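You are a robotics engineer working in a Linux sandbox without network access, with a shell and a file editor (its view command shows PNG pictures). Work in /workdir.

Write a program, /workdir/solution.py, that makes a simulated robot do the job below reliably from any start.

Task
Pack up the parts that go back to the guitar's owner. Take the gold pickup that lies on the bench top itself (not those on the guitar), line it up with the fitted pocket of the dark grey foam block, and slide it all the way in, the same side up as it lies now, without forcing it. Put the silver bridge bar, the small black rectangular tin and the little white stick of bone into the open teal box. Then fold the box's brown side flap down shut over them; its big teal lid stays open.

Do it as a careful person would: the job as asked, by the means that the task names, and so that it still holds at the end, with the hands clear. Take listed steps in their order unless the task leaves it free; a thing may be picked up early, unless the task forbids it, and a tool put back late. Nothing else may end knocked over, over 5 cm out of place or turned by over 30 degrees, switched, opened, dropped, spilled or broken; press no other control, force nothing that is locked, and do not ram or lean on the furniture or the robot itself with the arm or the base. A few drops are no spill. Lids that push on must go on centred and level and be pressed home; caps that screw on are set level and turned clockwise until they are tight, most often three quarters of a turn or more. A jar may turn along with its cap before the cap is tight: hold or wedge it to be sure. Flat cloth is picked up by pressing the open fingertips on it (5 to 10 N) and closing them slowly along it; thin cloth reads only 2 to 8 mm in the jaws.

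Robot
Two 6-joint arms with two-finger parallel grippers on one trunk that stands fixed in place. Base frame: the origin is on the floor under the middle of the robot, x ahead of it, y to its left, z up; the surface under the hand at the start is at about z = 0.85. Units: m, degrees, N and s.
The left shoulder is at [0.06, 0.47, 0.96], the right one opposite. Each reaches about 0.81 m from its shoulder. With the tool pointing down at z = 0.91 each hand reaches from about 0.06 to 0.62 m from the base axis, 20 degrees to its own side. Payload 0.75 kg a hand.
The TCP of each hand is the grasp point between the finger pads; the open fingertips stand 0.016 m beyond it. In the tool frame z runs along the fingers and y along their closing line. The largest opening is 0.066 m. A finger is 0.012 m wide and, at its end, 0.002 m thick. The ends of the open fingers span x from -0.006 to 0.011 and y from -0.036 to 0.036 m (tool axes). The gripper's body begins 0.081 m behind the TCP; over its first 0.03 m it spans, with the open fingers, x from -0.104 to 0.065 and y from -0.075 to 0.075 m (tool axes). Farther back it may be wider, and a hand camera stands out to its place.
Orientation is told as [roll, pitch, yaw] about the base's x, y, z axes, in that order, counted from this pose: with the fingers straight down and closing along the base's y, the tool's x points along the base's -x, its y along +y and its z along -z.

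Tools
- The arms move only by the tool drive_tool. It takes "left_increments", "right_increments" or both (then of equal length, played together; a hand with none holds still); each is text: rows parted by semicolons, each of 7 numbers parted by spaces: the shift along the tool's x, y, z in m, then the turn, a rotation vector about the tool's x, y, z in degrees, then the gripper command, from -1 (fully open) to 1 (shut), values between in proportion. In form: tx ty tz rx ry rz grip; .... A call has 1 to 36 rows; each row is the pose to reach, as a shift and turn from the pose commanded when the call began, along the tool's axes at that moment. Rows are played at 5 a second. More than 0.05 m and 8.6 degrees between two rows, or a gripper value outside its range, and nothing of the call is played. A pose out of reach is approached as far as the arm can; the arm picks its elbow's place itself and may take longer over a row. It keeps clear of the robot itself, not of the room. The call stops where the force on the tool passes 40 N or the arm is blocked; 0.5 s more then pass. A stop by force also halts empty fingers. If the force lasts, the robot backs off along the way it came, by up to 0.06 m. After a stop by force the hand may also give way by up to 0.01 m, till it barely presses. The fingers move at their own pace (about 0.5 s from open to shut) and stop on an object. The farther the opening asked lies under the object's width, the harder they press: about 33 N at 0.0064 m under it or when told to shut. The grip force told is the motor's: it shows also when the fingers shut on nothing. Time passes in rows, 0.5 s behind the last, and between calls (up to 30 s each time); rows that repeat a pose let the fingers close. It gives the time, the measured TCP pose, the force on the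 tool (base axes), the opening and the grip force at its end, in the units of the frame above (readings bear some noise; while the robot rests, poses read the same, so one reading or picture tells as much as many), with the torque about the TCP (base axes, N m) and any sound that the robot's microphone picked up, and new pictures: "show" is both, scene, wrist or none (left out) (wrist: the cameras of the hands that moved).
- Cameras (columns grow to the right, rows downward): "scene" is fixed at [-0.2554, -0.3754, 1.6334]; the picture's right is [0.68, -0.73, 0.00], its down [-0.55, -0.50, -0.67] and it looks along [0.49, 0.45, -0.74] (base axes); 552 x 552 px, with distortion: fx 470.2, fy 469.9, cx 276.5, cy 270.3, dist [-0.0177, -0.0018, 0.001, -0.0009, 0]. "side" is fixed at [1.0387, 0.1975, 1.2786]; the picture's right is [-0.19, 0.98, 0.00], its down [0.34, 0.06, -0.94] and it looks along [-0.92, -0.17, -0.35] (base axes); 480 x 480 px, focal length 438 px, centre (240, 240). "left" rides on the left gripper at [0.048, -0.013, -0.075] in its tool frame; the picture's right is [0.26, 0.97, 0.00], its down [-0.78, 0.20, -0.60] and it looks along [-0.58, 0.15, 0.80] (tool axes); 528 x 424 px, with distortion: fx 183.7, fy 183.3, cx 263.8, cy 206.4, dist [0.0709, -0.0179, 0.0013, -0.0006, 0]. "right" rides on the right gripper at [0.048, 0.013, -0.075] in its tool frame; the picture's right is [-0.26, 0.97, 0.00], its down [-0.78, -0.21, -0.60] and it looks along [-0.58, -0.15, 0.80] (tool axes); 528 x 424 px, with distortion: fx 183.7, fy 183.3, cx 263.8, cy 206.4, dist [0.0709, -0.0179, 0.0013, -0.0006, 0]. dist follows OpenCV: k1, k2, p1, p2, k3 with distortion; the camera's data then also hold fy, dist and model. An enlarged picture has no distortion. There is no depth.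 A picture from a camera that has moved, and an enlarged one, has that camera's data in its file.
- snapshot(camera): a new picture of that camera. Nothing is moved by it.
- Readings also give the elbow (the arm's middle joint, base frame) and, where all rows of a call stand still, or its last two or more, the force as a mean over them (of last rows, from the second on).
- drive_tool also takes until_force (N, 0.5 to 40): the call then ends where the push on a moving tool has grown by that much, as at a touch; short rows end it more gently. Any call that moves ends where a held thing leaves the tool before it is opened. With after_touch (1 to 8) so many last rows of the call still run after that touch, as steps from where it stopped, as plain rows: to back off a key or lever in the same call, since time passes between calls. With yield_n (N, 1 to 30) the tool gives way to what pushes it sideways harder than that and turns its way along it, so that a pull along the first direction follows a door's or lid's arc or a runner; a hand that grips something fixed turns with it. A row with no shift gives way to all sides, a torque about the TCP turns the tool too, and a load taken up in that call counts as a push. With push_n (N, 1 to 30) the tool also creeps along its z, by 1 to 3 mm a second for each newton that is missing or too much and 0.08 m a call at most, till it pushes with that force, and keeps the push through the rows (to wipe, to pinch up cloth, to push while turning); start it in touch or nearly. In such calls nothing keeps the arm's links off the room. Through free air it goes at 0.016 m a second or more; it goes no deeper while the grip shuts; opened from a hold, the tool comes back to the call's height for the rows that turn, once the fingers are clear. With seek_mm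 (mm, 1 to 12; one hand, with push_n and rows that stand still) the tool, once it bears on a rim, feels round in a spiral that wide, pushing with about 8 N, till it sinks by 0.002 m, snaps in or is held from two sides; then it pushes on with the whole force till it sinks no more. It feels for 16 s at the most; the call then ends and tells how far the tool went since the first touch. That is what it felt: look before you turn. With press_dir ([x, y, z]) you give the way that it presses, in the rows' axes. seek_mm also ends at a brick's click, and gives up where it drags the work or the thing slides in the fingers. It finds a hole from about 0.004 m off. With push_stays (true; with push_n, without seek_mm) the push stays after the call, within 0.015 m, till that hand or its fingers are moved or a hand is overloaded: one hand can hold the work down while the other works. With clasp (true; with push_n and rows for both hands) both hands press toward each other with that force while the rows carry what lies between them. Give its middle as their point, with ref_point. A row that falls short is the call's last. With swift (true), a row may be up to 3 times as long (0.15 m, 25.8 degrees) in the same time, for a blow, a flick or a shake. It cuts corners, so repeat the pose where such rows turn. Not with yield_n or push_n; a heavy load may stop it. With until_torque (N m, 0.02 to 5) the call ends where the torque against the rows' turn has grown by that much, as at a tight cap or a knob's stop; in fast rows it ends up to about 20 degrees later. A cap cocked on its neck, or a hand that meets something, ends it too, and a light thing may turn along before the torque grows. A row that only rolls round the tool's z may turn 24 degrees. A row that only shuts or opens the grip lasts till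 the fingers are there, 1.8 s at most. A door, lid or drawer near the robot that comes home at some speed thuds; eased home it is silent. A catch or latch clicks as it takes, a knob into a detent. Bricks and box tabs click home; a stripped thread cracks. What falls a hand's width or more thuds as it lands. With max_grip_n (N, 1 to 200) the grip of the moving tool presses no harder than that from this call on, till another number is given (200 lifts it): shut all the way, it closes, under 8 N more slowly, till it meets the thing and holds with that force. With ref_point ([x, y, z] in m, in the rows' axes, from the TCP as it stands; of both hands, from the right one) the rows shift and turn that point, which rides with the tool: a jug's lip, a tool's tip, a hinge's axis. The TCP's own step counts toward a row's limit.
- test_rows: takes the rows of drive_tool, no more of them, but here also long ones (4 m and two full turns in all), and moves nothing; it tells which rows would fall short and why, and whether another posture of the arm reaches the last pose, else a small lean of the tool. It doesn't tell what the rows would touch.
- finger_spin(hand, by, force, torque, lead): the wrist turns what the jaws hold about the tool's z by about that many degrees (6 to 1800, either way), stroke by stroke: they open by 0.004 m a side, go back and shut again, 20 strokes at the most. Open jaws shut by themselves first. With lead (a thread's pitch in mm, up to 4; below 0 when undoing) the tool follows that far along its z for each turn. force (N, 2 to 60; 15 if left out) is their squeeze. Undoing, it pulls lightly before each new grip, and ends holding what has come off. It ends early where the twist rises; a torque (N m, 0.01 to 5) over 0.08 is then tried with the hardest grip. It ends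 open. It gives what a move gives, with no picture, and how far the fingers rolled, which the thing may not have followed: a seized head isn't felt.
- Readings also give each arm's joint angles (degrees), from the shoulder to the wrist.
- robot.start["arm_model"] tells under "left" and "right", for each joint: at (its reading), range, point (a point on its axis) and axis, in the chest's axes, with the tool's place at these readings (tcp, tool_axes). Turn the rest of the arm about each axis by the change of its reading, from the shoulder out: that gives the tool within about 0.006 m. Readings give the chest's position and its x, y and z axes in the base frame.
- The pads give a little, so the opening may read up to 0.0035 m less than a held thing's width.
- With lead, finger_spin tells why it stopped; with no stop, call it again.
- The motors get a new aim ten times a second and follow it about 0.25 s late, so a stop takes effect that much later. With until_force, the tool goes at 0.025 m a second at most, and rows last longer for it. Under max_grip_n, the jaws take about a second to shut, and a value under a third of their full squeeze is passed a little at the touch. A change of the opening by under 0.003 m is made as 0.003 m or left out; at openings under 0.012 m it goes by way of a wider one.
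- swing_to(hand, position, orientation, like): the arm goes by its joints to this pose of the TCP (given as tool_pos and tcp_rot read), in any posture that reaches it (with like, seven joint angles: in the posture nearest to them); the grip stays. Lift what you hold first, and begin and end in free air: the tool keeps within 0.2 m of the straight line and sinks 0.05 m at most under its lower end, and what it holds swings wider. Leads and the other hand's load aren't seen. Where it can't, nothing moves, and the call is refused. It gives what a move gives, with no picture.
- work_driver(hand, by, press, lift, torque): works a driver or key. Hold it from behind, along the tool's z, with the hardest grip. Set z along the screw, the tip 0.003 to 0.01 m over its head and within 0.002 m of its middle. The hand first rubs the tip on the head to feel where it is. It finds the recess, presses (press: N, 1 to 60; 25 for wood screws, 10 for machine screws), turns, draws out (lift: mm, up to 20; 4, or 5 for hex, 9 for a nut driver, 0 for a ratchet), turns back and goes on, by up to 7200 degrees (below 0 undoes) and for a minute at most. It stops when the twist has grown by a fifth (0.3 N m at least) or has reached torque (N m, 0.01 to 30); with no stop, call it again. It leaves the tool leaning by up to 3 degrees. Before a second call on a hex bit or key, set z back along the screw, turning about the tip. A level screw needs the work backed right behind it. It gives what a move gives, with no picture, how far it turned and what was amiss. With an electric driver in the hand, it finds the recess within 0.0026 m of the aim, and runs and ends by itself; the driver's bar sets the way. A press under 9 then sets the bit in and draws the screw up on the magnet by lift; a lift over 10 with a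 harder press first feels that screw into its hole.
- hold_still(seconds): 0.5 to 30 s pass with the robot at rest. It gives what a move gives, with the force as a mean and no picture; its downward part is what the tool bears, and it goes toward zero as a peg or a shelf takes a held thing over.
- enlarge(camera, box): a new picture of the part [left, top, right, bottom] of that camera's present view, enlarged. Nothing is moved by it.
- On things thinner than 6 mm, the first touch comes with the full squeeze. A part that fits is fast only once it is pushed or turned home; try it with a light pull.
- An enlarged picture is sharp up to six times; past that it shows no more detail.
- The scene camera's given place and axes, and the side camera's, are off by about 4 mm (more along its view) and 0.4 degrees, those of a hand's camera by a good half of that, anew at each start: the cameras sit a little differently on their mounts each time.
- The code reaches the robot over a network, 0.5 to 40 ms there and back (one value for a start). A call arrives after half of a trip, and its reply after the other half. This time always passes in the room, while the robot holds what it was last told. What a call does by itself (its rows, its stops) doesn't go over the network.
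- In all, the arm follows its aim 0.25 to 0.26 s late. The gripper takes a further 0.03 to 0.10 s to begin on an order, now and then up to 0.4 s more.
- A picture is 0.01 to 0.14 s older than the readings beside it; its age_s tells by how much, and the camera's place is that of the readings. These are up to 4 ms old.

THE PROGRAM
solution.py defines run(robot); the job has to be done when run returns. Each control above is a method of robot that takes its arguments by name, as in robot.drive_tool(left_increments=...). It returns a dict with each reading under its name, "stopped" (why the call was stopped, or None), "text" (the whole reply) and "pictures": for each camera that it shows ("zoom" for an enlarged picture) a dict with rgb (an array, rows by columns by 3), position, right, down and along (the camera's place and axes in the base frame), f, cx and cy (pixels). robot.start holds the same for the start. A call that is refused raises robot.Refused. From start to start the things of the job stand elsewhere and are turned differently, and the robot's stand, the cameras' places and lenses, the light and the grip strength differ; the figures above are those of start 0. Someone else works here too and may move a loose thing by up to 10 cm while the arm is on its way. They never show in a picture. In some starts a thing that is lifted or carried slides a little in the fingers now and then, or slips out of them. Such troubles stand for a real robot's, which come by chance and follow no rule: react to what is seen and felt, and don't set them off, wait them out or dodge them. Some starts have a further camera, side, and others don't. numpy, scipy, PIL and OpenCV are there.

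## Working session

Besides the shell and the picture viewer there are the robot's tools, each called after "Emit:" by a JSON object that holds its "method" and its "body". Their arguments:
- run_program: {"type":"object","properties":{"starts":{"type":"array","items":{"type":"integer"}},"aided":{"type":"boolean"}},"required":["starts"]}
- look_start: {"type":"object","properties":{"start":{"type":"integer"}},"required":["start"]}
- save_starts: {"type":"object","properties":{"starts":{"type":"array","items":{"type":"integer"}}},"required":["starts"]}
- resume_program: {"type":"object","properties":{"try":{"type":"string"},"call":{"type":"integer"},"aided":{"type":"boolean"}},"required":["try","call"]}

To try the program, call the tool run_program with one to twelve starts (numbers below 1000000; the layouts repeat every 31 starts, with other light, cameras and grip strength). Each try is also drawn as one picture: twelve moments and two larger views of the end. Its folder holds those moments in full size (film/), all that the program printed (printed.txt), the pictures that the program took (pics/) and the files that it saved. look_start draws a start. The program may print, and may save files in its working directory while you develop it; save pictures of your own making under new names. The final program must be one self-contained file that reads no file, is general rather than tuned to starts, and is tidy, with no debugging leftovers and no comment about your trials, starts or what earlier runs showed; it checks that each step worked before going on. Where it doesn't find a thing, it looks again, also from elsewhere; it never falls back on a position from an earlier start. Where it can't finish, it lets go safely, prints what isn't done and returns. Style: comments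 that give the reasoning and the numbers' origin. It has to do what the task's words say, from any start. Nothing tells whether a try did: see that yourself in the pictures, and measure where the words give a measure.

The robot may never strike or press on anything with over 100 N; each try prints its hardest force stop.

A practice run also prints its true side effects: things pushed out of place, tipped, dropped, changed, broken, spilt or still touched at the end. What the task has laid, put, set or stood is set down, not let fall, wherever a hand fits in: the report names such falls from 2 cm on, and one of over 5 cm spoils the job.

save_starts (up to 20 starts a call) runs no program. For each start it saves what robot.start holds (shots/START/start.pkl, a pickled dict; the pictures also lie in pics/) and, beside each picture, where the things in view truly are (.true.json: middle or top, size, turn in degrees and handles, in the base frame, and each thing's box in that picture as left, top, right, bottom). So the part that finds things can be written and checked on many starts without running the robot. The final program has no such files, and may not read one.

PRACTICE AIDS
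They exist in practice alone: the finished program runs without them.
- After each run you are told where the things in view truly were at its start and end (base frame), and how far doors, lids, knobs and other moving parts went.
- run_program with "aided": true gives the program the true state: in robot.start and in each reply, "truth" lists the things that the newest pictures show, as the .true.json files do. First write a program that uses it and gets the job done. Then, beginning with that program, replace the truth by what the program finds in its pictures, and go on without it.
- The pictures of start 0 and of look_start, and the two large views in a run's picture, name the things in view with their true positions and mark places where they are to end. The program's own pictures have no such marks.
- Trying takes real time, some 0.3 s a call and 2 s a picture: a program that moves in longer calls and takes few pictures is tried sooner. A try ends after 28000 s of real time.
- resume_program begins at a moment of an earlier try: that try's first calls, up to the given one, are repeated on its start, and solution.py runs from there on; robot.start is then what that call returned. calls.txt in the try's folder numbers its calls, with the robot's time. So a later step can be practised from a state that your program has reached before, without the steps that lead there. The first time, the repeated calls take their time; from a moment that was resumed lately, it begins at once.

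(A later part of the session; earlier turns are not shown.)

Emit:
{"method": "run_program", "body": {"starts": [169,170,171,172,173,174,175,176,177,178,179,180]}}

```text
start 169: the program ran to its end; ended at 316 s after 179 calls; force stops 0; side effects: none; picture: runs/057_start169/film.png
truly, at the start (base frame, m): new neck pickup middle [0.458, 0.344, 0.865], turned -103.0 degrees; foam tray pocket top [0.44, 0.121, 0.854], turned 30.0 degrees; nickel guitar bridge middle [0.369, -0.258, 0.857], turned 25.0 degrees; pickup box top [0.348, -0.051, 0.853], turned 11.0 degrees; pick tin middle [0.481, -0.165, 0.854], turned -2.0 degrees; bone nut blank middle [0.433, -0.349, 0.854], turned 162.0 degrees; box flap middle [0.267, -0.067, 0.932], turned to 126.0 degrees (shut 0.0, open 170.0); box lid middle [0.329, 0.05, 0.974], turned to 118.2 degrees (shut 0.0, open 175.0); pickup box middle [0.348, -0.051, 0.878], turned 11.0 degrees; foam tray middle [0.437, 0.124, 0.862], turned 30.0 degrees; pick tin lid middle [0.481, -0.166, 0.86], turned to -0.0 degrees (shut 0.0, open 120.0); guitar pick middle [0.546, -0.25, 0.851], turned -80.0 degrees; gold control knob middle [0.552, -0.065, 0.857], turned -90.0 degrees; guitar pick middle [0.546, -0.321, 0.851], turned 40.0 degrees; gold control knob middle [0.548, 0.172, 0.857], turned -90.0 degrees; gold control knob middle [0.57, 0.21, 0.857], turned -90.0 degrees
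truly, at the end (base frame, m): new neck pickup middle [0.441, 0.129, 0.869], turned 30.0 degrees; foam tray pocket top [0.44, 0.129, 0.854], turned 30.0 degrees; nickel guitar bridge middle [0.377, -0.048, 0.86], turned -79.0 degrees; pickup box top [0.349, -0.05, 0.853], turned 11.0 degrees; pick tin middle [0.339, -0.071, 0.857], turned 10.0 degrees; bone nut blank middle [0.331, -0.024, 0.857], turned -167.0 degrees; box flap middle [0.315, -0.057, 0.907], turned to -0.0 degrees (shut 0.0, open 170.0); soldering block middle [0.57, -0.485, 0.859], turned -90.0 degrees; felt oil dauber middle [0.56, 0.43, 0.877], turned -55.0 degrees; felt polishing block middle [0.575, 0.515, 0.864], turned -114.0 degrees; guitar pick middle [0.546, -0.321, 0.851], turned 40.0 degrees; oil pad tin middle [0.58, 0.61, 0.856], turned -90.0 degrees
truly, parts that move: box flap turns from 0 (shut) to 170 (open) degrees: 126 at the start, -0 to 126.1 on the way, -0 at the end; box lid turns from 0 (shut) to 175 (open) degrees: 118.2 at the start, 118.2 to 118.4 on the way, 118.4 at the end; pick tin lid turns from 0 (shut) to 120 (open) degrees: -0 at the start, -0 to -0 on the way, -0 at the end; neck tone pot shaft turns from 0 (shut) to 300 (open) degrees: 95 at the start, 95 to 95 on the way, 95 at the end; vibrato arm turns from 0 (shut) to 130 (open) degrees: 0 at the start, 0 to 0 on the way, 0 at the end
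Done.

start 170: the program ran to its end; ended at 334 s after 180 calls; force stops 0; side effects: none; picture: runs/057_start170/film.png
truly, at the start (base frame, m): new neck pickup middle [0.298, 0.31, 0.865], turned -74.0 degrees; foam tray pocket top [0.384, 0.157, 0.854], turned 66.0 degrees; nickel guitar bridge middle [0.344, -0.308, 0.857], turned -141.0 degrees; pickup box top [0.311, -0.153, 0.853], turned -144.0 degrees; pick tin middle [0.427, -0.367, 0.854], turned -163.0 degrees; bone nut blank middle [0.389, -0.443, 0.854], turned -148.0 degrees; box flap middle [0.377, -0.104, 0.932], turned to 126.0 degrees (shut 0.0, open 170.0); box lid middle [0.371, -0.236, 0.974], turned to 118.2 degrees (shut 0.0, open 175.0); pick tin lid middle [0.427, -0.367, 0.86], turned to -0.0 degrees (shut 0.0, open 120.0); felt oil dauber middle [0.51, 0.38, 0.877], turned -55.0 degrees; felt polishing block middle [0.525, 0.465, 0.864], turned -114.0 degrees; guitar pick middle [0.496, -0.371, 0.851], turned 40.0 degrees; oil pad tin middle [0.53, 0.56, 0.856], turned -90.0 degrees; guitar pick middle [0.496, -0.3, 0.851], turned -80.0 degrees; soldering block middle [0.52, -0.535, 0.859], turned -90.0 degrees; meter key middle [0.642, 0.458, 0.875], slid to -0.0 (shut 0.0, open 0.002)
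truly, at the end (base frame, m): new neck pickup middle [0.38, 0.166, 0.869], turned -114.0 degrees; foam tray pocket top [0.38, 0.166, 0.854], turned 66.0 degrees; nickel guitar bridge middle [0.34, -0.136, 0.86], turned 131.0 degrees; pickup box top [0.307, -0.156, 0.853], turned -143.0 degrees; pick tin middle [0.318, -0.173, 0.857], turned -142.0 degrees; bone nut blank middle [0.287, -0.147, 0.857], turned -143.0 degrees; box flap middle [0.335, -0.134, 0.907], turned to -0.0 degrees (shut 0.0, open 170.0); box lid middle [0.369, -0.238, 0.973], turned to 118.8 degrees (shut 0.0, open 175.0); soldering block middle [0.52, -0.535, 0.859], turned -90.0 degrees; felt oil dauber middle [0.51, 0.38, 0.877], turned -55.0 degrees; felt polishing block middle [0.525, 0.465, 0.864], turned -114.0 degrees; guitar pick middle [0.496, -0.371, 0.851], turned 40.0 degrees; oil pad tin middle [0.53, 0.56, 0.856], turned -90.0 degrees; guitar pick middle [0.496, -0.3, 0.851], turned -80.0 degrees; pick tin lid middle [0.317, -0.173, 0.863], turned to -0.0 degrees (shut 0.0, open 120.0); gold guitar bridge middle [0.505, 0.695, 0.857], turned -76.0 degrees
truly, parts that move: box flap turns from 0 (shut) to 170 (open) degrees: 126 at the start, -0 to 130.6 on the way, -0 at the end; box lid turns from 0 (shut) to 175 (open) degrees: 118.2 at the start, 118.2 to 118.8 on the way, 118.8 at the end; pick tin lid turns from 0 (shut) to 120 (open) degrees: -0 at the start, -0 to -0 on the way, -0 at the end; meter key slides from 0 (shut) to 2 (open) mm: -0 at the start, -0 to -0 on the way, -0 at the end; neck tone pot shaft turns from 0 (shut) to 300 (open) degrees: 95 at the start, 95 to 95 on the way, 95 at the end; vibrato arm turns from 0 (shut) to 130 (open) degrees: 0 at the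 start, 0 to 0 on the way, 0 at the end
Done.

start 171: the program ran to its end; ended at 378 s after 209 calls; force stops 0; side effects: none; picture: runs/057_start171/film.png
truly, at the start (base frame, m): new neck pickup middle [0.297, 0.397, 0.865], turned -24.0 degrees; foam tray pocket top [0.296, 0.155, 0.854], turned -138.0 degrees; nickel guitar bridge middle [0.298, -0.349, 0.857], turned 147.0 degrees; pickup box top [0.384, -0.073, 0.853], turned -75.0 degrees; pick tin middle [0.416, -0.213, 0.854], turned -173.0 degrees; bone nut blank middle [0.462, -0.4, 0.854], turned 101.0 degrees; box flap middle [0.361, 0.006, 0.932], turned to 126.0 degrees (shut 0.0, open 170.0); foam tray middle [0.299, 0.153, 0.862], turned -138.0 degrees; box lid middle [0.482, -0.046, 0.974], turned to 118.2 degrees (shut 0.0, open 175.0); pickup box middle [0.384, -0.073, 0.878], turned -75.0 degrees; pick tin lid middle [0.416, -0.212, 0.86], turned to -0.0 degrees (shut 0.0, open 120.0); gold control knob middle [0.498, 0.172, 0.857], turned -90.0 degrees; guitar pick middle [0.496, -0.25, 0.851], turned -80.0 degrees; gold control knob middle [0.502, -0.065, 0.857], turned -90.0 degrees; guitar pick middle [0.496, -0.321, 0.851], turned 40.0 degrees; gold control knob middle [0.52, 0.21, 0.857], turned -90.0 degrees
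truly, at the end (base frame, m): new neck pickup middle [0.287, 0.155, 0.869], turned -138.0 degrees; foam tray pocket top [0.287, 0.154, 0.854], turned -138.0 degrees; nickel guitar bridge middle [0.419, -0.069, 0.86], turned 106.0 degrees; pickup box top [0.383, -0.073, 0.853], turned -75.0 degrees; pick tin middle [0.375, -0.094, 0.857], turned 14.0 degrees; bone nut blank middle [0.367, -0.057, 0.857], turned -165.0 degrees; box flap middle [0.374, -0.04, 0.907], turned to -0.0 degrees (shut 0.0, open 170.0); felt oil dauber middle [0.51, 0.43, 0.877], turned -55.0 degrees; felt polishing block middle [0.525, 0.515, 0.864], turned -114.0 degrees; soldering block middle [0.52, -0.485, 0.859], turned -90.0 degrees; oil pad tin middle [0.53, 0.61, 0.856], turned -90.0 degrees; guitar pick middle [0.496, -0.321, 0.851], turned 40.0 degrees; foam tray middle [0.29, 0.152, 0.862], turned -138.0 degrees; brass wool tip cleaner middle [0.55, -0.67, 0.863], turned -90.0 degrees; gold control knob middle [0.535, 0.28, 0.857], turned -90.0 degrees; guitar pick middle [0.496, -0.25, 0.851], turned -80.0 degrees
truly, parts that move: box flap turns from 0 (shut) to 170 (open) degrees: 126 at the start, -0 to 126.1 on the way, -0 at the end; box lid turns from 0 (shut) to 175 (open) degrees: 118.2 at the start, 118.2 to 118.5 on the way, 118.5 at the end; pick tin lid turns from 0 (shut) to 120 (open) degrees: -0 at the start, -0 to -0 on the way, -0 at the end; neck tone pot shaft turns from 0 (shut) to 300 (open) degrees: 95 at the start, 95 to 95 on the way, 95 at the end; vibrato arm turns from 0 (shut) to 130 (open) degrees: 0 at the start, 0 to 0 on the way, 0 at the end
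Trouble: the left arm was stopped (stopped in row 6 (left hand): the held thing left the tool; the commanded pose is now the measured one).
Done.

start 172: the program ran to its end; ended at 352 s after 197 calls; force stops 0; side effects: none; picture: runs/057_start172/film.png
truly, at the start (base frame, m): new neck pickup middle [0.455, 0.395, 0.865], turned -90.0 degrees; foam tray pocket top [0.427, 0.187, 0.854], turned 50.0 degrees; nickel guitar bridge middle [0.412, -0.152, 0.857], turned -66.0 degrees; pickup box top [0.467, -0.02, 0.853], turned -90.0 degrees; pick tin middle [0.481, -0.193, 0.854], turned -44.0 degrees; bone nut blank middle [0.415, -0.26, 0.854], turned -1.0 degrees; box flap middle [0.466, 0.063, 0.932], turned to 126.0 degrees (shut 0.0, open 170.0); pickup box middle [0.467, -0.02, 0.878], turned -90.0 degrees; pick tin lid middle [0.481, -0.194, 0.86], turned to -0.0 degrees (shut 0.0, open 120.0); foam tray middle [0.424, 0.188, 0.862], turned 50.0 degrees; box lid middle [0.569, -0.02, 0.974], turned to 118.2 degrees (shut 0.0, open 175.0); guitar pick middle [0.546, -0.2, 0.851], turned -80.0 degrees; gold control knob middle [0.552, -0.015, 0.857], turned -90.0 degrees; guitar pick middle [0.546, -0.271, 0.851], turned 40.0 degrees; gold control knob middle [0.548, 0.222, 0.857], turned -90.0 degrees; gold control knob middle [0.57, 0.26, 0.857], turned -90.0 degrees
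truly, at the end (base frame, m): new neck pickup middle [0.436, 0.189, 0.869], turned -130.0 degrees; foam tray pocket top [0.435, 0.189, 0.854], turned 50.0 degrees; nickel guitar bridge middle [0.462, 0.006, 0.86], turned 1.0 degrees; pickup box top [0.466, -0.022, 0.853], turned -90.0 degrees; pick tin middle [0.496, -0.033, 0.857], turned -89.0 degrees; bone nut blank middle [0.455, -0.034, 0.857], turned -90.0 degrees; box flap middle [0.465, 0.012, 0.907], turned to -0.0 degrees (shut 0.0, open 170.0); felt oil dauber middle [0.56, 0.48, 0.877], turned -55.0 degrees; soldering block middle [0.57, -0.435, 0.859], turned -90.0 degrees; felt polishing block middle [0.575, 0.565, 0.864], turned -114.0 degrees; foam tray middle [0.432, 0.19, 0.862], turned 50.0 degrees; brass wool tip cleaner middle [0.6, -0.62, 0.863], turned -90.0 degrees; guitar pick middle [0.546, -0.271, 0.851], turned 40.0 degrees; oil pad tin middle [0.58, 0.66, 0.856], turned -90.0 degrees
truly, parts that move: box flap turns from 0 (shut) to 170 (open) degrees: 126 at the start, -0 to 126.1 on the way, -0 at the end; pick tin lid turns from 0 (shut) to 120 (open) degrees: -0 at the start, -0 to -0 on the way, -0 at the end; box lid turns from 0 (shut) to 175 (open) degrees: 118.2 at the start, 118.2 to 118.6 on the way, 118.6 at the end; neck tone pot shaft turns from 0 (shut) to 300 (open) degrees: 95 at the start, 95 to 95 on the way, 95 at the end; vibrato arm turns from 0 (shut) to 130 (open) degrees: 0 at the start, 0 to 0 on the way, 0 at the end; bridge tone pot shaft turns from 0 (shut) to 300 (open) degrees: 205 at the start, 205 to 205 on the way, 205 at the end
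Done.

start 173: the program ran to its end; ended at 359 s after 199 calls; force stops 3, the hardest at 40 N; side effects: none; picture: runs/057_start173/film.png
truly, at the start (base frame, m): new neck pickup middle [0.429, 0.387, 0.865], turned -121.0 degrees; foam tray pocket top [0.334, 0.166, 0.854], turned -79.0 degrees; nickel guitar bridge middle [0.26, -0.102, 0.857], turned 92.0 degrees; pickup box top [0.385, -0.066, 0.853], turned -97.0 degrees; pick tin middle [0.446, -0.281, 0.854], turned -116.0 degrees; bone nut blank middle [0.409, -0.386, 0.854], turned 114.0 degrees; box flap middle [0.395, 0.016, 0.932], turned to 126.0 degrees (shut 0.0, open 170.0); foam tray middle [0.337, 0.168, 0.862], turned -79.0 degrees; pickup box middle [0.385, -0.066, 0.878], turned -97.0 degrees; box lid middle [0.487, -0.079, 0.974], turned to 118.2 degrees (shut 0.0, open 175.0); gold control knob middle [0.498, 0.172, 0.857], turned -90.0 degrees; pick tin lid middle [0.445, -0.281, 0.86], turned to -0.0 degrees (shut 0.0, open 120.0); gold control knob middle [0.502, -0.065, 0.857], turned -90.0 degrees; gold control knob middle [0.52, 0.21, 0.857], turned -90.0 degrees; guitar pick middle [0.496, -0.25, 0.851], turned -80.0 degrees; guitar pick middle [0.496, -0.321, 0.851], turned 40.0 degrees
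truly, at the end (base frame, m): new neck pickup middle [0.339, 0.174, 0.869], turned -79.0 degrees; foam tray pocket top [0.339, 0.173, 0.854], turned -79.0 degrees; nickel guitar bridge middle [0.387, -0.04, 0.86], turned 173.0 degrees; pickup box top [0.385, -0.069, 0.853], turned -97.0 degrees; pick tin middle [0.413, -0.083, 0.857], turned -96.0 degrees; bone nut blank middle [0.372, -0.078, 0.857], turned 83.0 degrees; box flap middle [0.389, -0.035, 0.907], turned to -0.0 degrees (shut 0.0, open 170.0); felt oil dauber middle [0.51, 0.43, 0.877], turned -55.0 degrees; soldering block middle [0.52, -0.485, 0.859], turned -90.0 degrees; felt polishing block middle [0.525, 0.515, 0.864], turned -114.0 degrees; oil pad tin middle [0.53, 0.61, 0.856], turned -90.0 degrees; guitar pick middle [0.496, -0.321, 0.851], turned 40.0 degrees; foam tray middle [0.342, 0.175, 0.862], turned -79.0 degrees; brass wool tip cleaner middle [0.55, -0.67, 0.863], turned -90.0 degrees; guitar pick middle [0.496, -0.25, 0.851], turned -80.0 degrees; gold guitar bridge middle [0.505, 0.745, 0.857], turned -76.0 degrees
truly, parts that move: box flap turns from 0 (shut) to 170 (open) degrees: 126 at the start, -0 to 126.1 on the way, -0 at the end; box lid turns from 0 (shut) to 175 (open) degrees: 118.2 at the start, 118.2 to 118.5 on the way, 118.5 at the end; pick tin lid turns from 0 (shut) to 120 (open) degrees: -0 at the start, -0 to -0 on the way, -0 at the end; neck tone pot shaft turns from 0 (shut) to 300 (open) degrees: 95 at the start, 95 to 95 on the way, 95 at the end; meter key slides from 0 (shut) to 2 (open) mm: -0 at the start, -0 to -0 on the way, -0 at the end; vibrato arm turns from 0 (shut) to 130 (open) degrees: 0 at the start, 0 to 0 on the way, 0 at the end
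Trouble: the bone is not where it was.
Done.

start 174: the program ran to its end; ended at 392 s after 205 calls; force stops 0; side effects: none; picture: runs/057_start174/film.png
truly, at the start (base frame, m): new neck pickup middle [0.412, 0.344, 0.865], turned -13.0 degrees; foam tray pocket top [0.402, 0.202, 0.854], turned -87.0 degrees; nickel guitar bridge middle [0.274, -0.201, 0.857], turned 9.0 degrees; pickup box top [0.321, 0.012, 0.853], turned -163.0 degrees; pick tin middle [0.419, -0.233, 0.854], turned -110.0 degrees; bone nut blank middle [0.358, -0.33, 0.854], turned 55.0 degrees; box flap middle [0.4, 0.037, 0.932], turned to 126.0 degrees (shut 0.0, open 170.0); box lid middle [0.352, -0.086, 0.974], turned to 118.2 degrees (shut 0.0, open 175.0); pickup box middle [0.321, 0.012, 0.878], turned -163.0 degrees; pick tin lid middle [0.418, -0.233, 0.86], turned to -0.0 degrees (shut 0.0, open 120.0); foam tray middle [0.406, 0.203, 0.862], turned -87.0 degrees; guitar pick middle [0.496, -0.2, 0.851], turned -80.0 degrees; guitar pick middle [0.496, -0.271, 0.851], turned 40.0 degrees; gold control knob middle [0.502, -0.015, 0.857], turned -90.0 degrees; gold control knob middle [0.498, 0.222, 0.857], turned -90.0 degrees; gold control knob middle [0.52, 0.26, 0.857], turned -90.0 degrees
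truly, at the end (base frame, m): new neck pickup middle [0.408, 0.208, 0.869], turned 93.0 degrees; foam tray pocket top [0.407, 0.207, 0.854], turned -87.0 degrees; nickel guitar bridge middle [0.348, 0.023, 0.86], turned 106.0 degrees; pickup box top [0.321, 0.012, 0.853], turned -163.0 degrees; pick tin middle [0.308, -0.016, 0.857], turned 17.0 degrees; bone nut blank middle [0.306, 0.027, 0.857], turned -163.0 degrees; box flap middle [0.354, 0.022, 0.907], turned to -0.0 degrees (shut 0.0, open 170.0); felt oil dauber middle [0.51, 0.48, 0.877], turned -55.0 degrees; soldering block middle [0.52, -0.435, 0.859], turned -90.0 degrees; felt polishing block middle [0.525, 0.565, 0.864], turned -114.0 degrees; brass wool tip cleaner middle [0.55, -0.62, 0.863], turned -90.0 degrees; foam tray middle [0.411, 0.208, 0.862], turned -87.0 degrees; gold control knob middle [0.535, 0.33, 0.857], turned -90.0 degrees; guitar pick middle [0.496, -0.271, 0.851], turned 40.0 degrees; gold control knob middle [0.52, 0.26, 0.857], turned -90.0 degrees; box lid middle [0.352, -0.086, 0.974], turned to 118.4 degrees (shut 0.0, open 175.0)
truly, parts that move: box flap turns from 0 (shut) to 170 (open) degrees: 126 at the start, -0 to 126.1 on the way, -0 at the end; box lid turns from 0 (shut) to 175 (open) degrees: 118.2 at the start, 118.2 to 118.4 on the way, 118.4 at the end; pick tin lid turns from 0 (shut) to 120 (open) degrees: -0 at the start, -0 to -0 on the way, -0 at the end; neck tone pot shaft turns from 0 (shut) to 300 (open) degrees: 95 at the start, 95 to 95 on the way, 95 at the end; bridge tone pot shaft turns from 0 (shut) to 300 (open) degrees: 205 at the start, 205 to 205 on the way, 205 at the end; vibrato arm turns from 0 (shut) to 130 (open) degrees: 0 at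 the start, 0 to 0 on the way, 0 at the end
Trouble: the bone is not where it was.
Done.

start 175: the program ran to its end; ended at 358 s after 196 calls; force stops 0; side effects: none; picture: runs/057_start175/film.png
truly, at the start (base frame, m): new neck pickup middle [0.41, 0.394, 0.865], turned 157.0 degrees; foam tray pocket top [0.301, 0.063, 0.854], turned -173.0 degrees; nickel guitar bridge middle [0.289, -0.317, 0.857], turned 178.0 degrees; pickup box top [0.39, -0.123, 0.853], turned 105.0 degrees; pick tin middle [0.448, -0.309, 0.854], turned -167.0 degrees; bone nut blank middle [0.392, -0.361, 0.854], turned 118.0 degrees; box flap middle [0.412, -0.203, 0.932], turned to 126.0 degrees (shut 0.0, open 170.0); box lid middle [0.291, -0.15, 0.974], turned to 118.2 degrees (shut 0.0, open 175.0); foam tray middle [0.302, 0.06, 0.862], turned -173.0 degrees; pick tin lid middle [0.448, -0.308, 0.86], turned to -0.0 degrees (shut 0.0, open 120.0); pickup box middle [0.39, -0.123, 0.878], turned 105.0 degrees; guitar pick middle [0.496, -0.3, 0.851], turned -80.0 degrees; guitar pick middle [0.496, -0.371, 0.851], turned 40.0 degrees; gold control knob middle [0.498, 0.122, 0.857], turned -90.0 degrees; gold control knob middle [0.502, -0.115, 0.857], turned -90.0 degrees; gold control knob middle [0.52, 0.16, 0.857], turned -90.0 degrees
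truly, at the end (base frame, m): new neck pickup middle [0.308, 0.07, 0.869], turned -173.0 degrees; foam tray pocket top [0.307, 0.069, 0.854], turned -173.0 degrees; nickel guitar bridge middle [0.417, -0.11, 0.86], turned -74.0 degrees; pickup box top [0.389, -0.119, 0.853], turned 105.0 degrees; pick tin middle [0.381, -0.162, 0.857], turned 14.0 degrees; bone nut blank middle [0.374, -0.113, 0.857], turned -165.0 degrees; box flap middle [0.399, -0.152, 0.907], turned to -0.0 degrees (shut 0.0, open 170.0); soldering block middle [0.52, -0.535, 0.859], turned -90.0 degrees; felt oil dauber middle [0.51, 0.38, 0.877], turned -55.0 degrees; felt polishing block middle [0.525, 0.465, 0.864], turned -114.0 degrees; box lid middle [0.29, -0.146, 0.974], turned to 118.5 degrees (shut 0.0, open 175.0); guitar pick middle [0.496, -0.371, 0.851], turned 40.0 degrees; oil pad tin middle [0.53, 0.56, 0.856], turned -90.0 degrees; guitar pick middle [0.496, -0.3, 0.851], turned -80.0 degrees; guitar pick middle [0.592, -0.429, 0.853], turned 110.0 degrees; pick tin lid middle [0.381, -0.163, 0.863], turned to -0.0 degrees (shut 0.0, open 120.0)
truly, parts that move: box flap turns from 0 (shut) to 170 (open) degrees: 126 at the start, -0 to 126.1 on the way, -0 at the end; box lid turns from 0 (shut) to 175 (open) degrees: 118.2 at the start, 118.2 to 118.5 on the way, 118.5 at the end; pick tin lid turns from 0 (shut) to 120 (open) degrees: -0 at the start, -0 to -0 on the way, -0 at the end; neck tone pot shaft turns from 0 (shut) to 300 (open) degrees: 95 at the start, 95 to 95 on the way, 95 at the end; meter key slides from 0 (shut) to 2 (open) mm: -0 at the start, -0 to -0 on the way, -0 at the end; scale key slides from 0 (shut) to 2 (open) mm: -0 at the start, -0 to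 -0 on the way, -0 at the end; vibrato arm turns from 0 (shut) to 130 (open) degrees: 0 at the start, 0 to 0 on the way, 0 at the end
Trouble: the tin is not where it was.
Done.

start 176: the program ran to its end; ended at 371 s after 217 calls; force stops 0; side effects: none; picture: runs/057_start176/film.png
truly, at the start (base frame, m): new neck pickup middle [0.319, 0.411, 0.865], turned 90.0 degrees; foam tray pocket top [0.369, 0.184, 0.854], turned 147.0 degrees; nickel guitar bridge middle [0.355, -0.065, 0.857], turned -125.0 degrees; pickup box top [0.467, -0.02, 0.853], turned -90.0 degrees; pick tin middle [0.449, -0.316, 0.854], turned 23.0 degrees; bone nut blank middle [0.392, -0.23, 0.854], turned 108.0 degrees; box flap middle [0.466, 0.063, 0.932], turned to 126.0 degrees (shut 0.0, open 170.0); foam tray middle [0.368, 0.18, 0.862], turned 147.0 degrees; pickup box middle [0.467, -0.02, 0.878], turned -90.0 degrees; box lid middle [0.569, -0.02, 0.974], turned to 118.2 degrees (shut 0.0, open 175.0); gold control knob middle [0.548, 0.222, 0.857], turned -90.0 degrees; gold control knob middle [0.57, 0.26, 0.857], turned -90.0 degrees; pick tin lid middle [0.449, -0.317, 0.86], turned to -0.0 degrees (shut 0.0, open 120.0); gold control knob middle [0.552, -0.015, 0.857], turned -90.0 degrees; guitar pick middle [0.546, -0.2, 0.851], turned -80.0 degrees; gold control knob middle [0.585, 0.33, 0.857], turned -90.0 degrees
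truly, at the end (base frame, m): new neck pickup middle [0.366, 0.195, 0.869], turned 147.0 degrees; foam tray pocket top [0.365, 0.195, 0.854], turned 147.0 degrees; nickel guitar bridge middle [0.457, 0.014, 0.86], turned -179.0 degrees; pick tin middle [0.495, -0.031, 0.857], turned -90.0 degrees; bone nut blank middle [0.453, -0.034, 0.857], turned 92.0 degrees; box flap middle [0.467, 0.012, 0.907], turned to -0.0 degrees (shut 0.0, open 170.0); felt oil dauber middle [0.56, 0.48, 0.877], turned -55.0 degrees; foam tray middle [0.364, 0.191, 0.862], turned 147.0 degrees; felt polishing block middle [0.575, 0.565, 0.864], turned -114.0 degrees; soldering block middle [0.57, -0.435, 0.859], turned -90.0 degrees; brass wool tip cleaner middle [0.6, -0.62, 0.863], turned -90.0 degrees; oil pad tin middle [0.58, 0.66, 0.856], turned -90.0 degrees; gold control knob middle [0.585, 0.33, 0.857], turned -90.0 degrees
truly, parts that move: box flap turns from 0 (shut) to 170 (open) degrees: 126 at the start, -0 to 126.1 on the way, -0 at the end; box lid turns from 0 (shut) to 175 (open) degrees: 118.2 at the start, 118.2 to 118.4 on the way, 118.4 at the end; pick tin lid turns from 0 (shut) to 120 (open) degrees: -0 at the start, -0 to 0.2 on the way, -0 at the end; neck tone pot shaft turns from 0 (shut) to 300 (open) degrees: 95 at the start, 95 to 95 on the way, 95 at the end; vibrato arm turns from 0 (shut) to 130 (open) degrees: 0 at the start, 0 to 0 on the way, 0 at the end
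Trouble: the bridge is not where it was.
Done.

start 177: the program ran to its end; ended at 315 s after 185 calls; force stops 0; side effects: none; picture: runs/057_start177/film.png
truly, at the start (base frame, m): new neck pickup middle [0.348, 0.414, 0.865], turned -114.0 degrees; foam tray pocket top [0.337, 0.206, 0.854], turned -30.0 degrees; nickel guitar bridge middle [0.277, -0.128, 0.857], turned -102.0 degrees; pickup box top [0.406, 0.039, 0.853], turned -93.0 degrees; pick tin middle [0.473, -0.268, 0.854], turned 13.0 degrees; bone nut blank middle [0.362, -0.261, 0.854], turned -154.0 degrees; box flap middle [0.41, 0.122, 0.932], turned to 126.0 degrees (shut 0.0, open 170.0); foam tray middle [0.338, 0.21, 0.862], turned -30.0 degrees; pickup box middle [0.406, 0.039, 0.878], turned -93.0 degrees; box lid middle [0.508, 0.034, 0.974], turned to 118.2 degrees (shut 0.0, open 175.0); pick tin lid middle [0.473, -0.269, 0.86], turned to -0.0 degrees (shut 0.0, open 120.0); gold control knob middle [0.552, -0.015, 0.857], turned -90.0 degrees; guitar pick middle [0.546, -0.2, 0.851], turned -80.0 degrees; gold control knob middle [0.548, 0.222, 0.857], turned -90.0 degrees; guitar pick middle [0.546, -0.271, 0.851], turned 40.0 degrees; gold control knob middle [0.57, 0.26, 0.857], turned -90.0 degrees
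truly, at the end (base frame, m): new neck pickup middle [0.333, 0.216, 0.869], turned -29.0 degrees; foam tray pocket top [0.334, 0.215, 0.854], turned -29.0 degrees; nickel guitar bridge middle [0.405, 0.057, 0.86], turned -3.0 degrees; pickup box top [0.408, 0.034, 0.853], turned -93.0 degrees; pick tin middle [0.426, 0.014, 0.857], turned 89.0 degrees; bone nut blank middle [0.386, 0.014, 0.857], turned -93.0 degrees; box flap middle [0.409, 0.068, 0.907], turned to -0.0 degrees (shut 0.0, open 170.0); foam tray middle [0.334, 0.218, 0.862], turned -29.0 degrees; felt oil dauber middle [0.56, 0.48, 0.877], turned -55.0 degrees; felt polishing block middle [0.575, 0.565, 0.864], turned -114.0 degrees; soldering block middle [0.57, -0.435, 0.859], turned -90.0 degrees; brass wool tip cleaner middle [0.6, -0.62, 0.863], turned -90.0 degrees; oil pad tin middle [0.58, 0.66, 0.856], turned -90.0 degrees; gold control knob middle [0.585, 0.33, 0.857], turned -90.0 degrees
truly, parts that move: box flap turns from 0 (shut) to 170 (open) degrees: 126 at the start, -0 to 126 on the way, -0 at the end; box lid turns from 0 (shut) to 175 (open) degrees: 118.2 at the start, 118.2 to 118.4 on the way, 118.4 at the end; pick tin lid turns from 0 (shut) to 120 (open) degrees: -0 at the start, -0 to -0 on the way, -0 at the end; neck tone pot shaft turns from 0 (shut) to 300 (open) degrees: 95 at the start, 95 to 95 on the way, 95 at the end; vibrato arm turns from 0 (shut) to 130 (open) degrees: 0 at the start, 0 to 0 on the way, 0 at the end
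Done.

start 178: the program ran to its end; ended at 360 s after 205 calls; force stops 0; side effects: none; picture: runs/057_start178/film.png
truly, at the start (base frame, m): new neck pickup middle [0.249, 0.351, 0.865], turned -108.0 degrees; foam tray pocket top [0.334, 0.158, 0.854], turned 29.0 degrees; nickel guitar bridge middle [0.336, -0.153, 0.857], turned -97.0 degrees; pickup box top [0.351, -0.003, 0.853], turned 93.0 degrees; pick tin middle [0.433, -0.291, 0.854], turned 119.0 degrees; bone nut blank middle [0.38, -0.391, 0.854], turned -78.0 degrees; box flap middle [0.356, -0.085, 0.932], turned to 126.0 degrees (shut 0.0, open 170.0); box lid middle [0.249, -0.008, 0.974], turned to 118.2 degrees (shut 0.0, open 175.0); foam tray middle [0.331, 0.161, 0.862], turned 29.0 degrees; pick tin lid middle [0.433, -0.291, 0.86], turned to -0.0 degrees (shut 0.0, open 120.0); pickup box middle [0.351, -0.003, 0.878], turned 93.0 degrees; guitar pick middle [0.496, -0.25, 0.851], turned -80.0 degrees; guitar pick middle [0.496, -0.321, 0.851], turned 40.0 degrees; gold control knob middle [0.502, -0.065, 0.857], turned -90.0 degrees; gold control knob middle [0.498, 0.172, 0.857], turned -90.0 degrees; gold control knob middle [0.52, 0.21, 0.857], turned -90.0 degrees
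truly, at the end (base frame, m): new neck pickup middle [0.326, 0.162, 0.869], turned -151.0 degrees; foam tray pocket top [0.326, 0.162, 0.854], turned 29.0 degrees; nickel guitar bridge middle [0.345, 0.034, 0.86], turned 4.0 degrees; pickup box top [0.352, 0.001, 0.853], turned 93.0 degrees; pick tin middle [0.373, -0.004, 0.857], turned -87.0 degrees; bone nut blank middle [0.325, -0.005, 0.857], turned -87.0 degrees; box flap middle [0.354, -0.033, 0.907], turned to -0.0 degrees (shut 0.0, open 170.0); felt oil dauber middle [0.51, 0.43, 0.877], turned -55.0 degrees; soldering block middle [0.52, -0.485, 0.859], turned -90.0 degrees; felt polishing block middle [0.525, 0.515, 0.864], turned -114.0 degrees; oil pad tin middle [0.53, 0.61, 0.856], turned -90.0 degrees; guitar pick middle [0.496, -0.321, 0.851], turned 40.0 degrees; brass wool tip cleaner middle [0.55, -0.67, 0.863], turned -90.0 degrees; foam tray middle [0.324, 0.165, 0.862], turned 29.0 degrees; guitar pick middle [0.496, -0.25, 0.851], turned -80.0 degrees; gold guitar bridge middle [0.505, 0.745, 0.857], turned -76.0 degrees
truly, parts that move: box flap turns from 0 (shut) to 170 (open) degrees: 126 at the start, -0 to 126.1 on the way, -0 at the end; box lid turns from 0 (shut) to 175 (open) degrees: 118.2 at the start, 118.2 to 118.5 on the way, 118.5 at the end; pick tin lid turns from 0 (shut) to 120 (open) degrees: -0 at the start, -0 to -0 on the way, -0 at the end; neck tone pot shaft turns from 0 (shut) to 300 (open) degrees: 95 at the start, 95 to 95 on the way, 95 at the end; vibrato arm turns from 0 (shut) to 130 (open) degrees: 0 at the start, 0 to 0 on the way, 0 at the end; vibrato rocker turns from -2 (shut) to 12 (open) degrees: -0 at the start, -0 to -0 on the way, -0 at the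 end
Done.

start 179: the program ran to its end; ended at 365 s after 201 calls; force stops 0; side effects: none; picture: runs/057_start179/film.png
truly, at the start (base frame, m): new neck pickup middle [0.261, 0.3, 0.865], turned 169.0 degrees; foam tray pocket top [0.278, 0.168, 0.854], turned -37.0 degrees; nickel guitar bridge middle [0.349, -0.266, 0.857], turned -57.0 degrees; pickup box top [0.349, -0.037, 0.853], turned 101.0 degrees; pick tin middle [0.433, -0.164, 0.854], turned 6.0 degrees; bone nut blank middle [0.269, -0.304, 0.854], turned 127.0 degrees; box flap middle [0.366, -0.118, 0.932], turned to 126.0 degrees (shut 0.0, open 170.0); box lid middle [0.249, -0.057, 0.974], turned to 118.2 degrees (shut 0.0, open 175.0); pickup box middle [0.349, -0.037, 0.878], turned 101.0 degrees; foam tray middle [0.279, 0.171, 0.862], turned -37.0 degrees; pick tin lid middle [0.433, -0.165, 0.86], turned to -0.0 degrees (shut 0.0, open 120.0); gold control knob middle [0.502, -0.065, 0.857], turned -90.0 degrees; gold control knob middle [0.498, 0.172, 0.857], turned -90.0 degrees; guitar pick middle [0.496, -0.25, 0.851], turned -80.0 degrees; guitar pick middle [0.496, -0.321, 0.851], turned 40.0 degrees; gold control knob middle [0.52, 0.21, 0.857], turned -90.0 degrees
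truly, at the end (base frame, m): new neck pickup middle [0.268, 0.168, 0.869], turned 143.0 degrees; foam tray pocket top [0.269, 0.168, 0.854], turned -37.0 degrees; nickel guitar bridge middle [0.354, -0.007, 0.859], turned 11.0 degrees; pickup box top [0.351, -0.035, 0.853], turned 101.0 degrees; pick tin middle [0.381, -0.051, 0.857], turned -75.0 degrees; bone nut blank middle [0.34, -0.051, 0.857], turned 103.0 degrees; box flap middle [0.358, -0.069, 0.907], turned to -0.0 degrees (shut 0.0, open 170.0); felt oil dauber middle [0.51, 0.43, 0.877], turned -55.0 degrees; soldering block middle [0.52, -0.485, 0.859], turned -90.0 degrees; felt polishing block middle [0.525, 0.515, 0.864], turned -114.0 degrees; guitar pick middle [0.496, -0.321, 0.851], turned 40.0 degrees; oil pad tin middle [0.53, 0.61, 0.856], turned -90.0 degrees; foam tray middle [0.27, 0.171, 0.862], turned -37.0 degrees; brass wool tip cleaner middle [0.55, -0.67, 0.863], turned -90.0 degrees; guitar pick middle [0.496, -0.25, 0.851], turned -80.0 degrees; gold control knob middle [0.535, 0.28, 0.857], turned -90.0 degrees
truly, parts that move: box flap turns from 0 (shut) to 170 (open) degrees: 126 at the start, -0 to 126 on the way, -0 at the end; box lid turns from 0 (shut) to 175 (open) degrees: 118.2 at the start, 118.2 to 118.3 on the way, 118.3 at the end; pick tin lid turns from 0 (shut) to 120 (open) degrees: -0 at the start, -0 to -0 on the way, -0 at the end; vibrato arm turns from 0 (shut) to 130 (open) degrees: 0 at the start, 0 to 0 on the way, 0 at the end
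Trouble: the bridge is not where it was.
Trouble: the right arm was stopped (stopped in row 6 (right hand): the held thing left the tool; the commanded pose is now the measured one).
Done.

start 180: the program ran to its end; ended at 317 s after 178 calls; force stops 0; side effects: none; picture: runs/057_start180/film.png
truly, at the start (base frame, m): new neck pickup middle [0.274, 0.238, 0.865], turned 93.0 degrees; foam tray pocket top [0.377, 0.213, 0.854], turned 166.0 degrees; nickel guitar bridge middle [0.259, -0.254, 0.857], turned -13.0 degrees; pickup box top [0.323, -0.081, 0.853], turned -51.0 degrees; pick tin middle [0.375, -0.225, 0.854], turned 84.0 degrees; bone nut blank middle [0.272, -0.384, 0.854], turned 120.0 degrees; box flap middle [0.271, -0.017, 0.932], turned to 126.0 degrees (shut 0.0, open 170.0); box lid middle [0.403, -0.016, 0.974], turned to 118.2 degrees (shut 0.0, open 175.0); pick tin lid middle [0.376, -0.225, 0.86], turned to -0.0 degrees (shut 0.0, open 120.0); pickup box middle [0.323, -0.081, 0.878], turned -51.0 degrees; guitar pick middle [0.496, -0.3, 0.851], turned -80.0 degrees; foam tray middle [0.377, 0.209, 0.862], turned 166.0 degrees; gold control knob middle [0.502, -0.115, 0.857], turned -90.0 degrees; guitar pick middle [0.496, -0.371, 0.851], turned 40.0 degrees; gold control knob middle [0.498, 0.122, 0.857], turned -90.0 degrees; gold control knob middle [0.52, 0.16, 0.857], turned -90.0 degrees
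truly, at the end (base frame, m): new neck pickup middle [0.372, 0.221, 0.869], turned 166.0 degrees; foam tray pocket top [0.372, 0.221, 0.854], turned 166.0 degrees; nickel guitar bridge middle [0.355, -0.064, 0.86], turned -50.0 degrees; pickup box top [0.327, -0.083, 0.853], turned -50.0 degrees; pick tin middle [0.33, -0.106, 0.857], turned 38.0 degrees; bone nut blank middle [0.307, -0.074, 0.857], turned -142.0 degrees; box flap middle [0.304, -0.057, 0.907], turned to -0.0 degrees (shut 0.0, open 170.0); soldering block middle [0.52, -0.535, 0.859], turned -90.0 degrees; guitar pick middle [0.496, -0.371, 0.851], turned 40.0 degrees; felt polishing block middle [0.525, 0.465, 0.864], turned -114.0 degrees; felt oil dauber middle [0.51, 0.38, 0.877], turned -55.0 degrees; oil pad tin middle [0.53, 0.56, 0.856], turned -90.0 degrees; foam tray middle [0.372, 0.217, 0.862], turned 166.0 degrees; guitar pick middle [0.496, -0.3, 0.851], turned -80.0 degrees; gold guitar bridge middle [0.505, 0.695, 0.857], turned -76.0 degrees; guitar pick middle [0.592, -0.429, 0.853], turned 110.0 degrees
truly, parts that move: box flap turns from 0 (shut) to 170 (open) degrees: 126 at the start, -0 to 126.1 on the way, -0 at the end; box lid turns from 0 (shut) to 175 (open) degrees: 118.2 at the start, 118.2 to 118.8 on the way, 118.8 at the end; pick tin lid turns from 0 (shut) to 120 (open) degrees: -0 at the start, -0 to -0 on the way, -0 at the end; neck tone pot shaft turns from 0 (shut) to 300 (open) degrees: 95 at the start, 95 to 95 on the way, 95 at the end; vibrato arm turns from 0 (shut) to 130 (open) degrees: 0 at the start, 0 to 0 on the way, 0 at the end
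Done.
```

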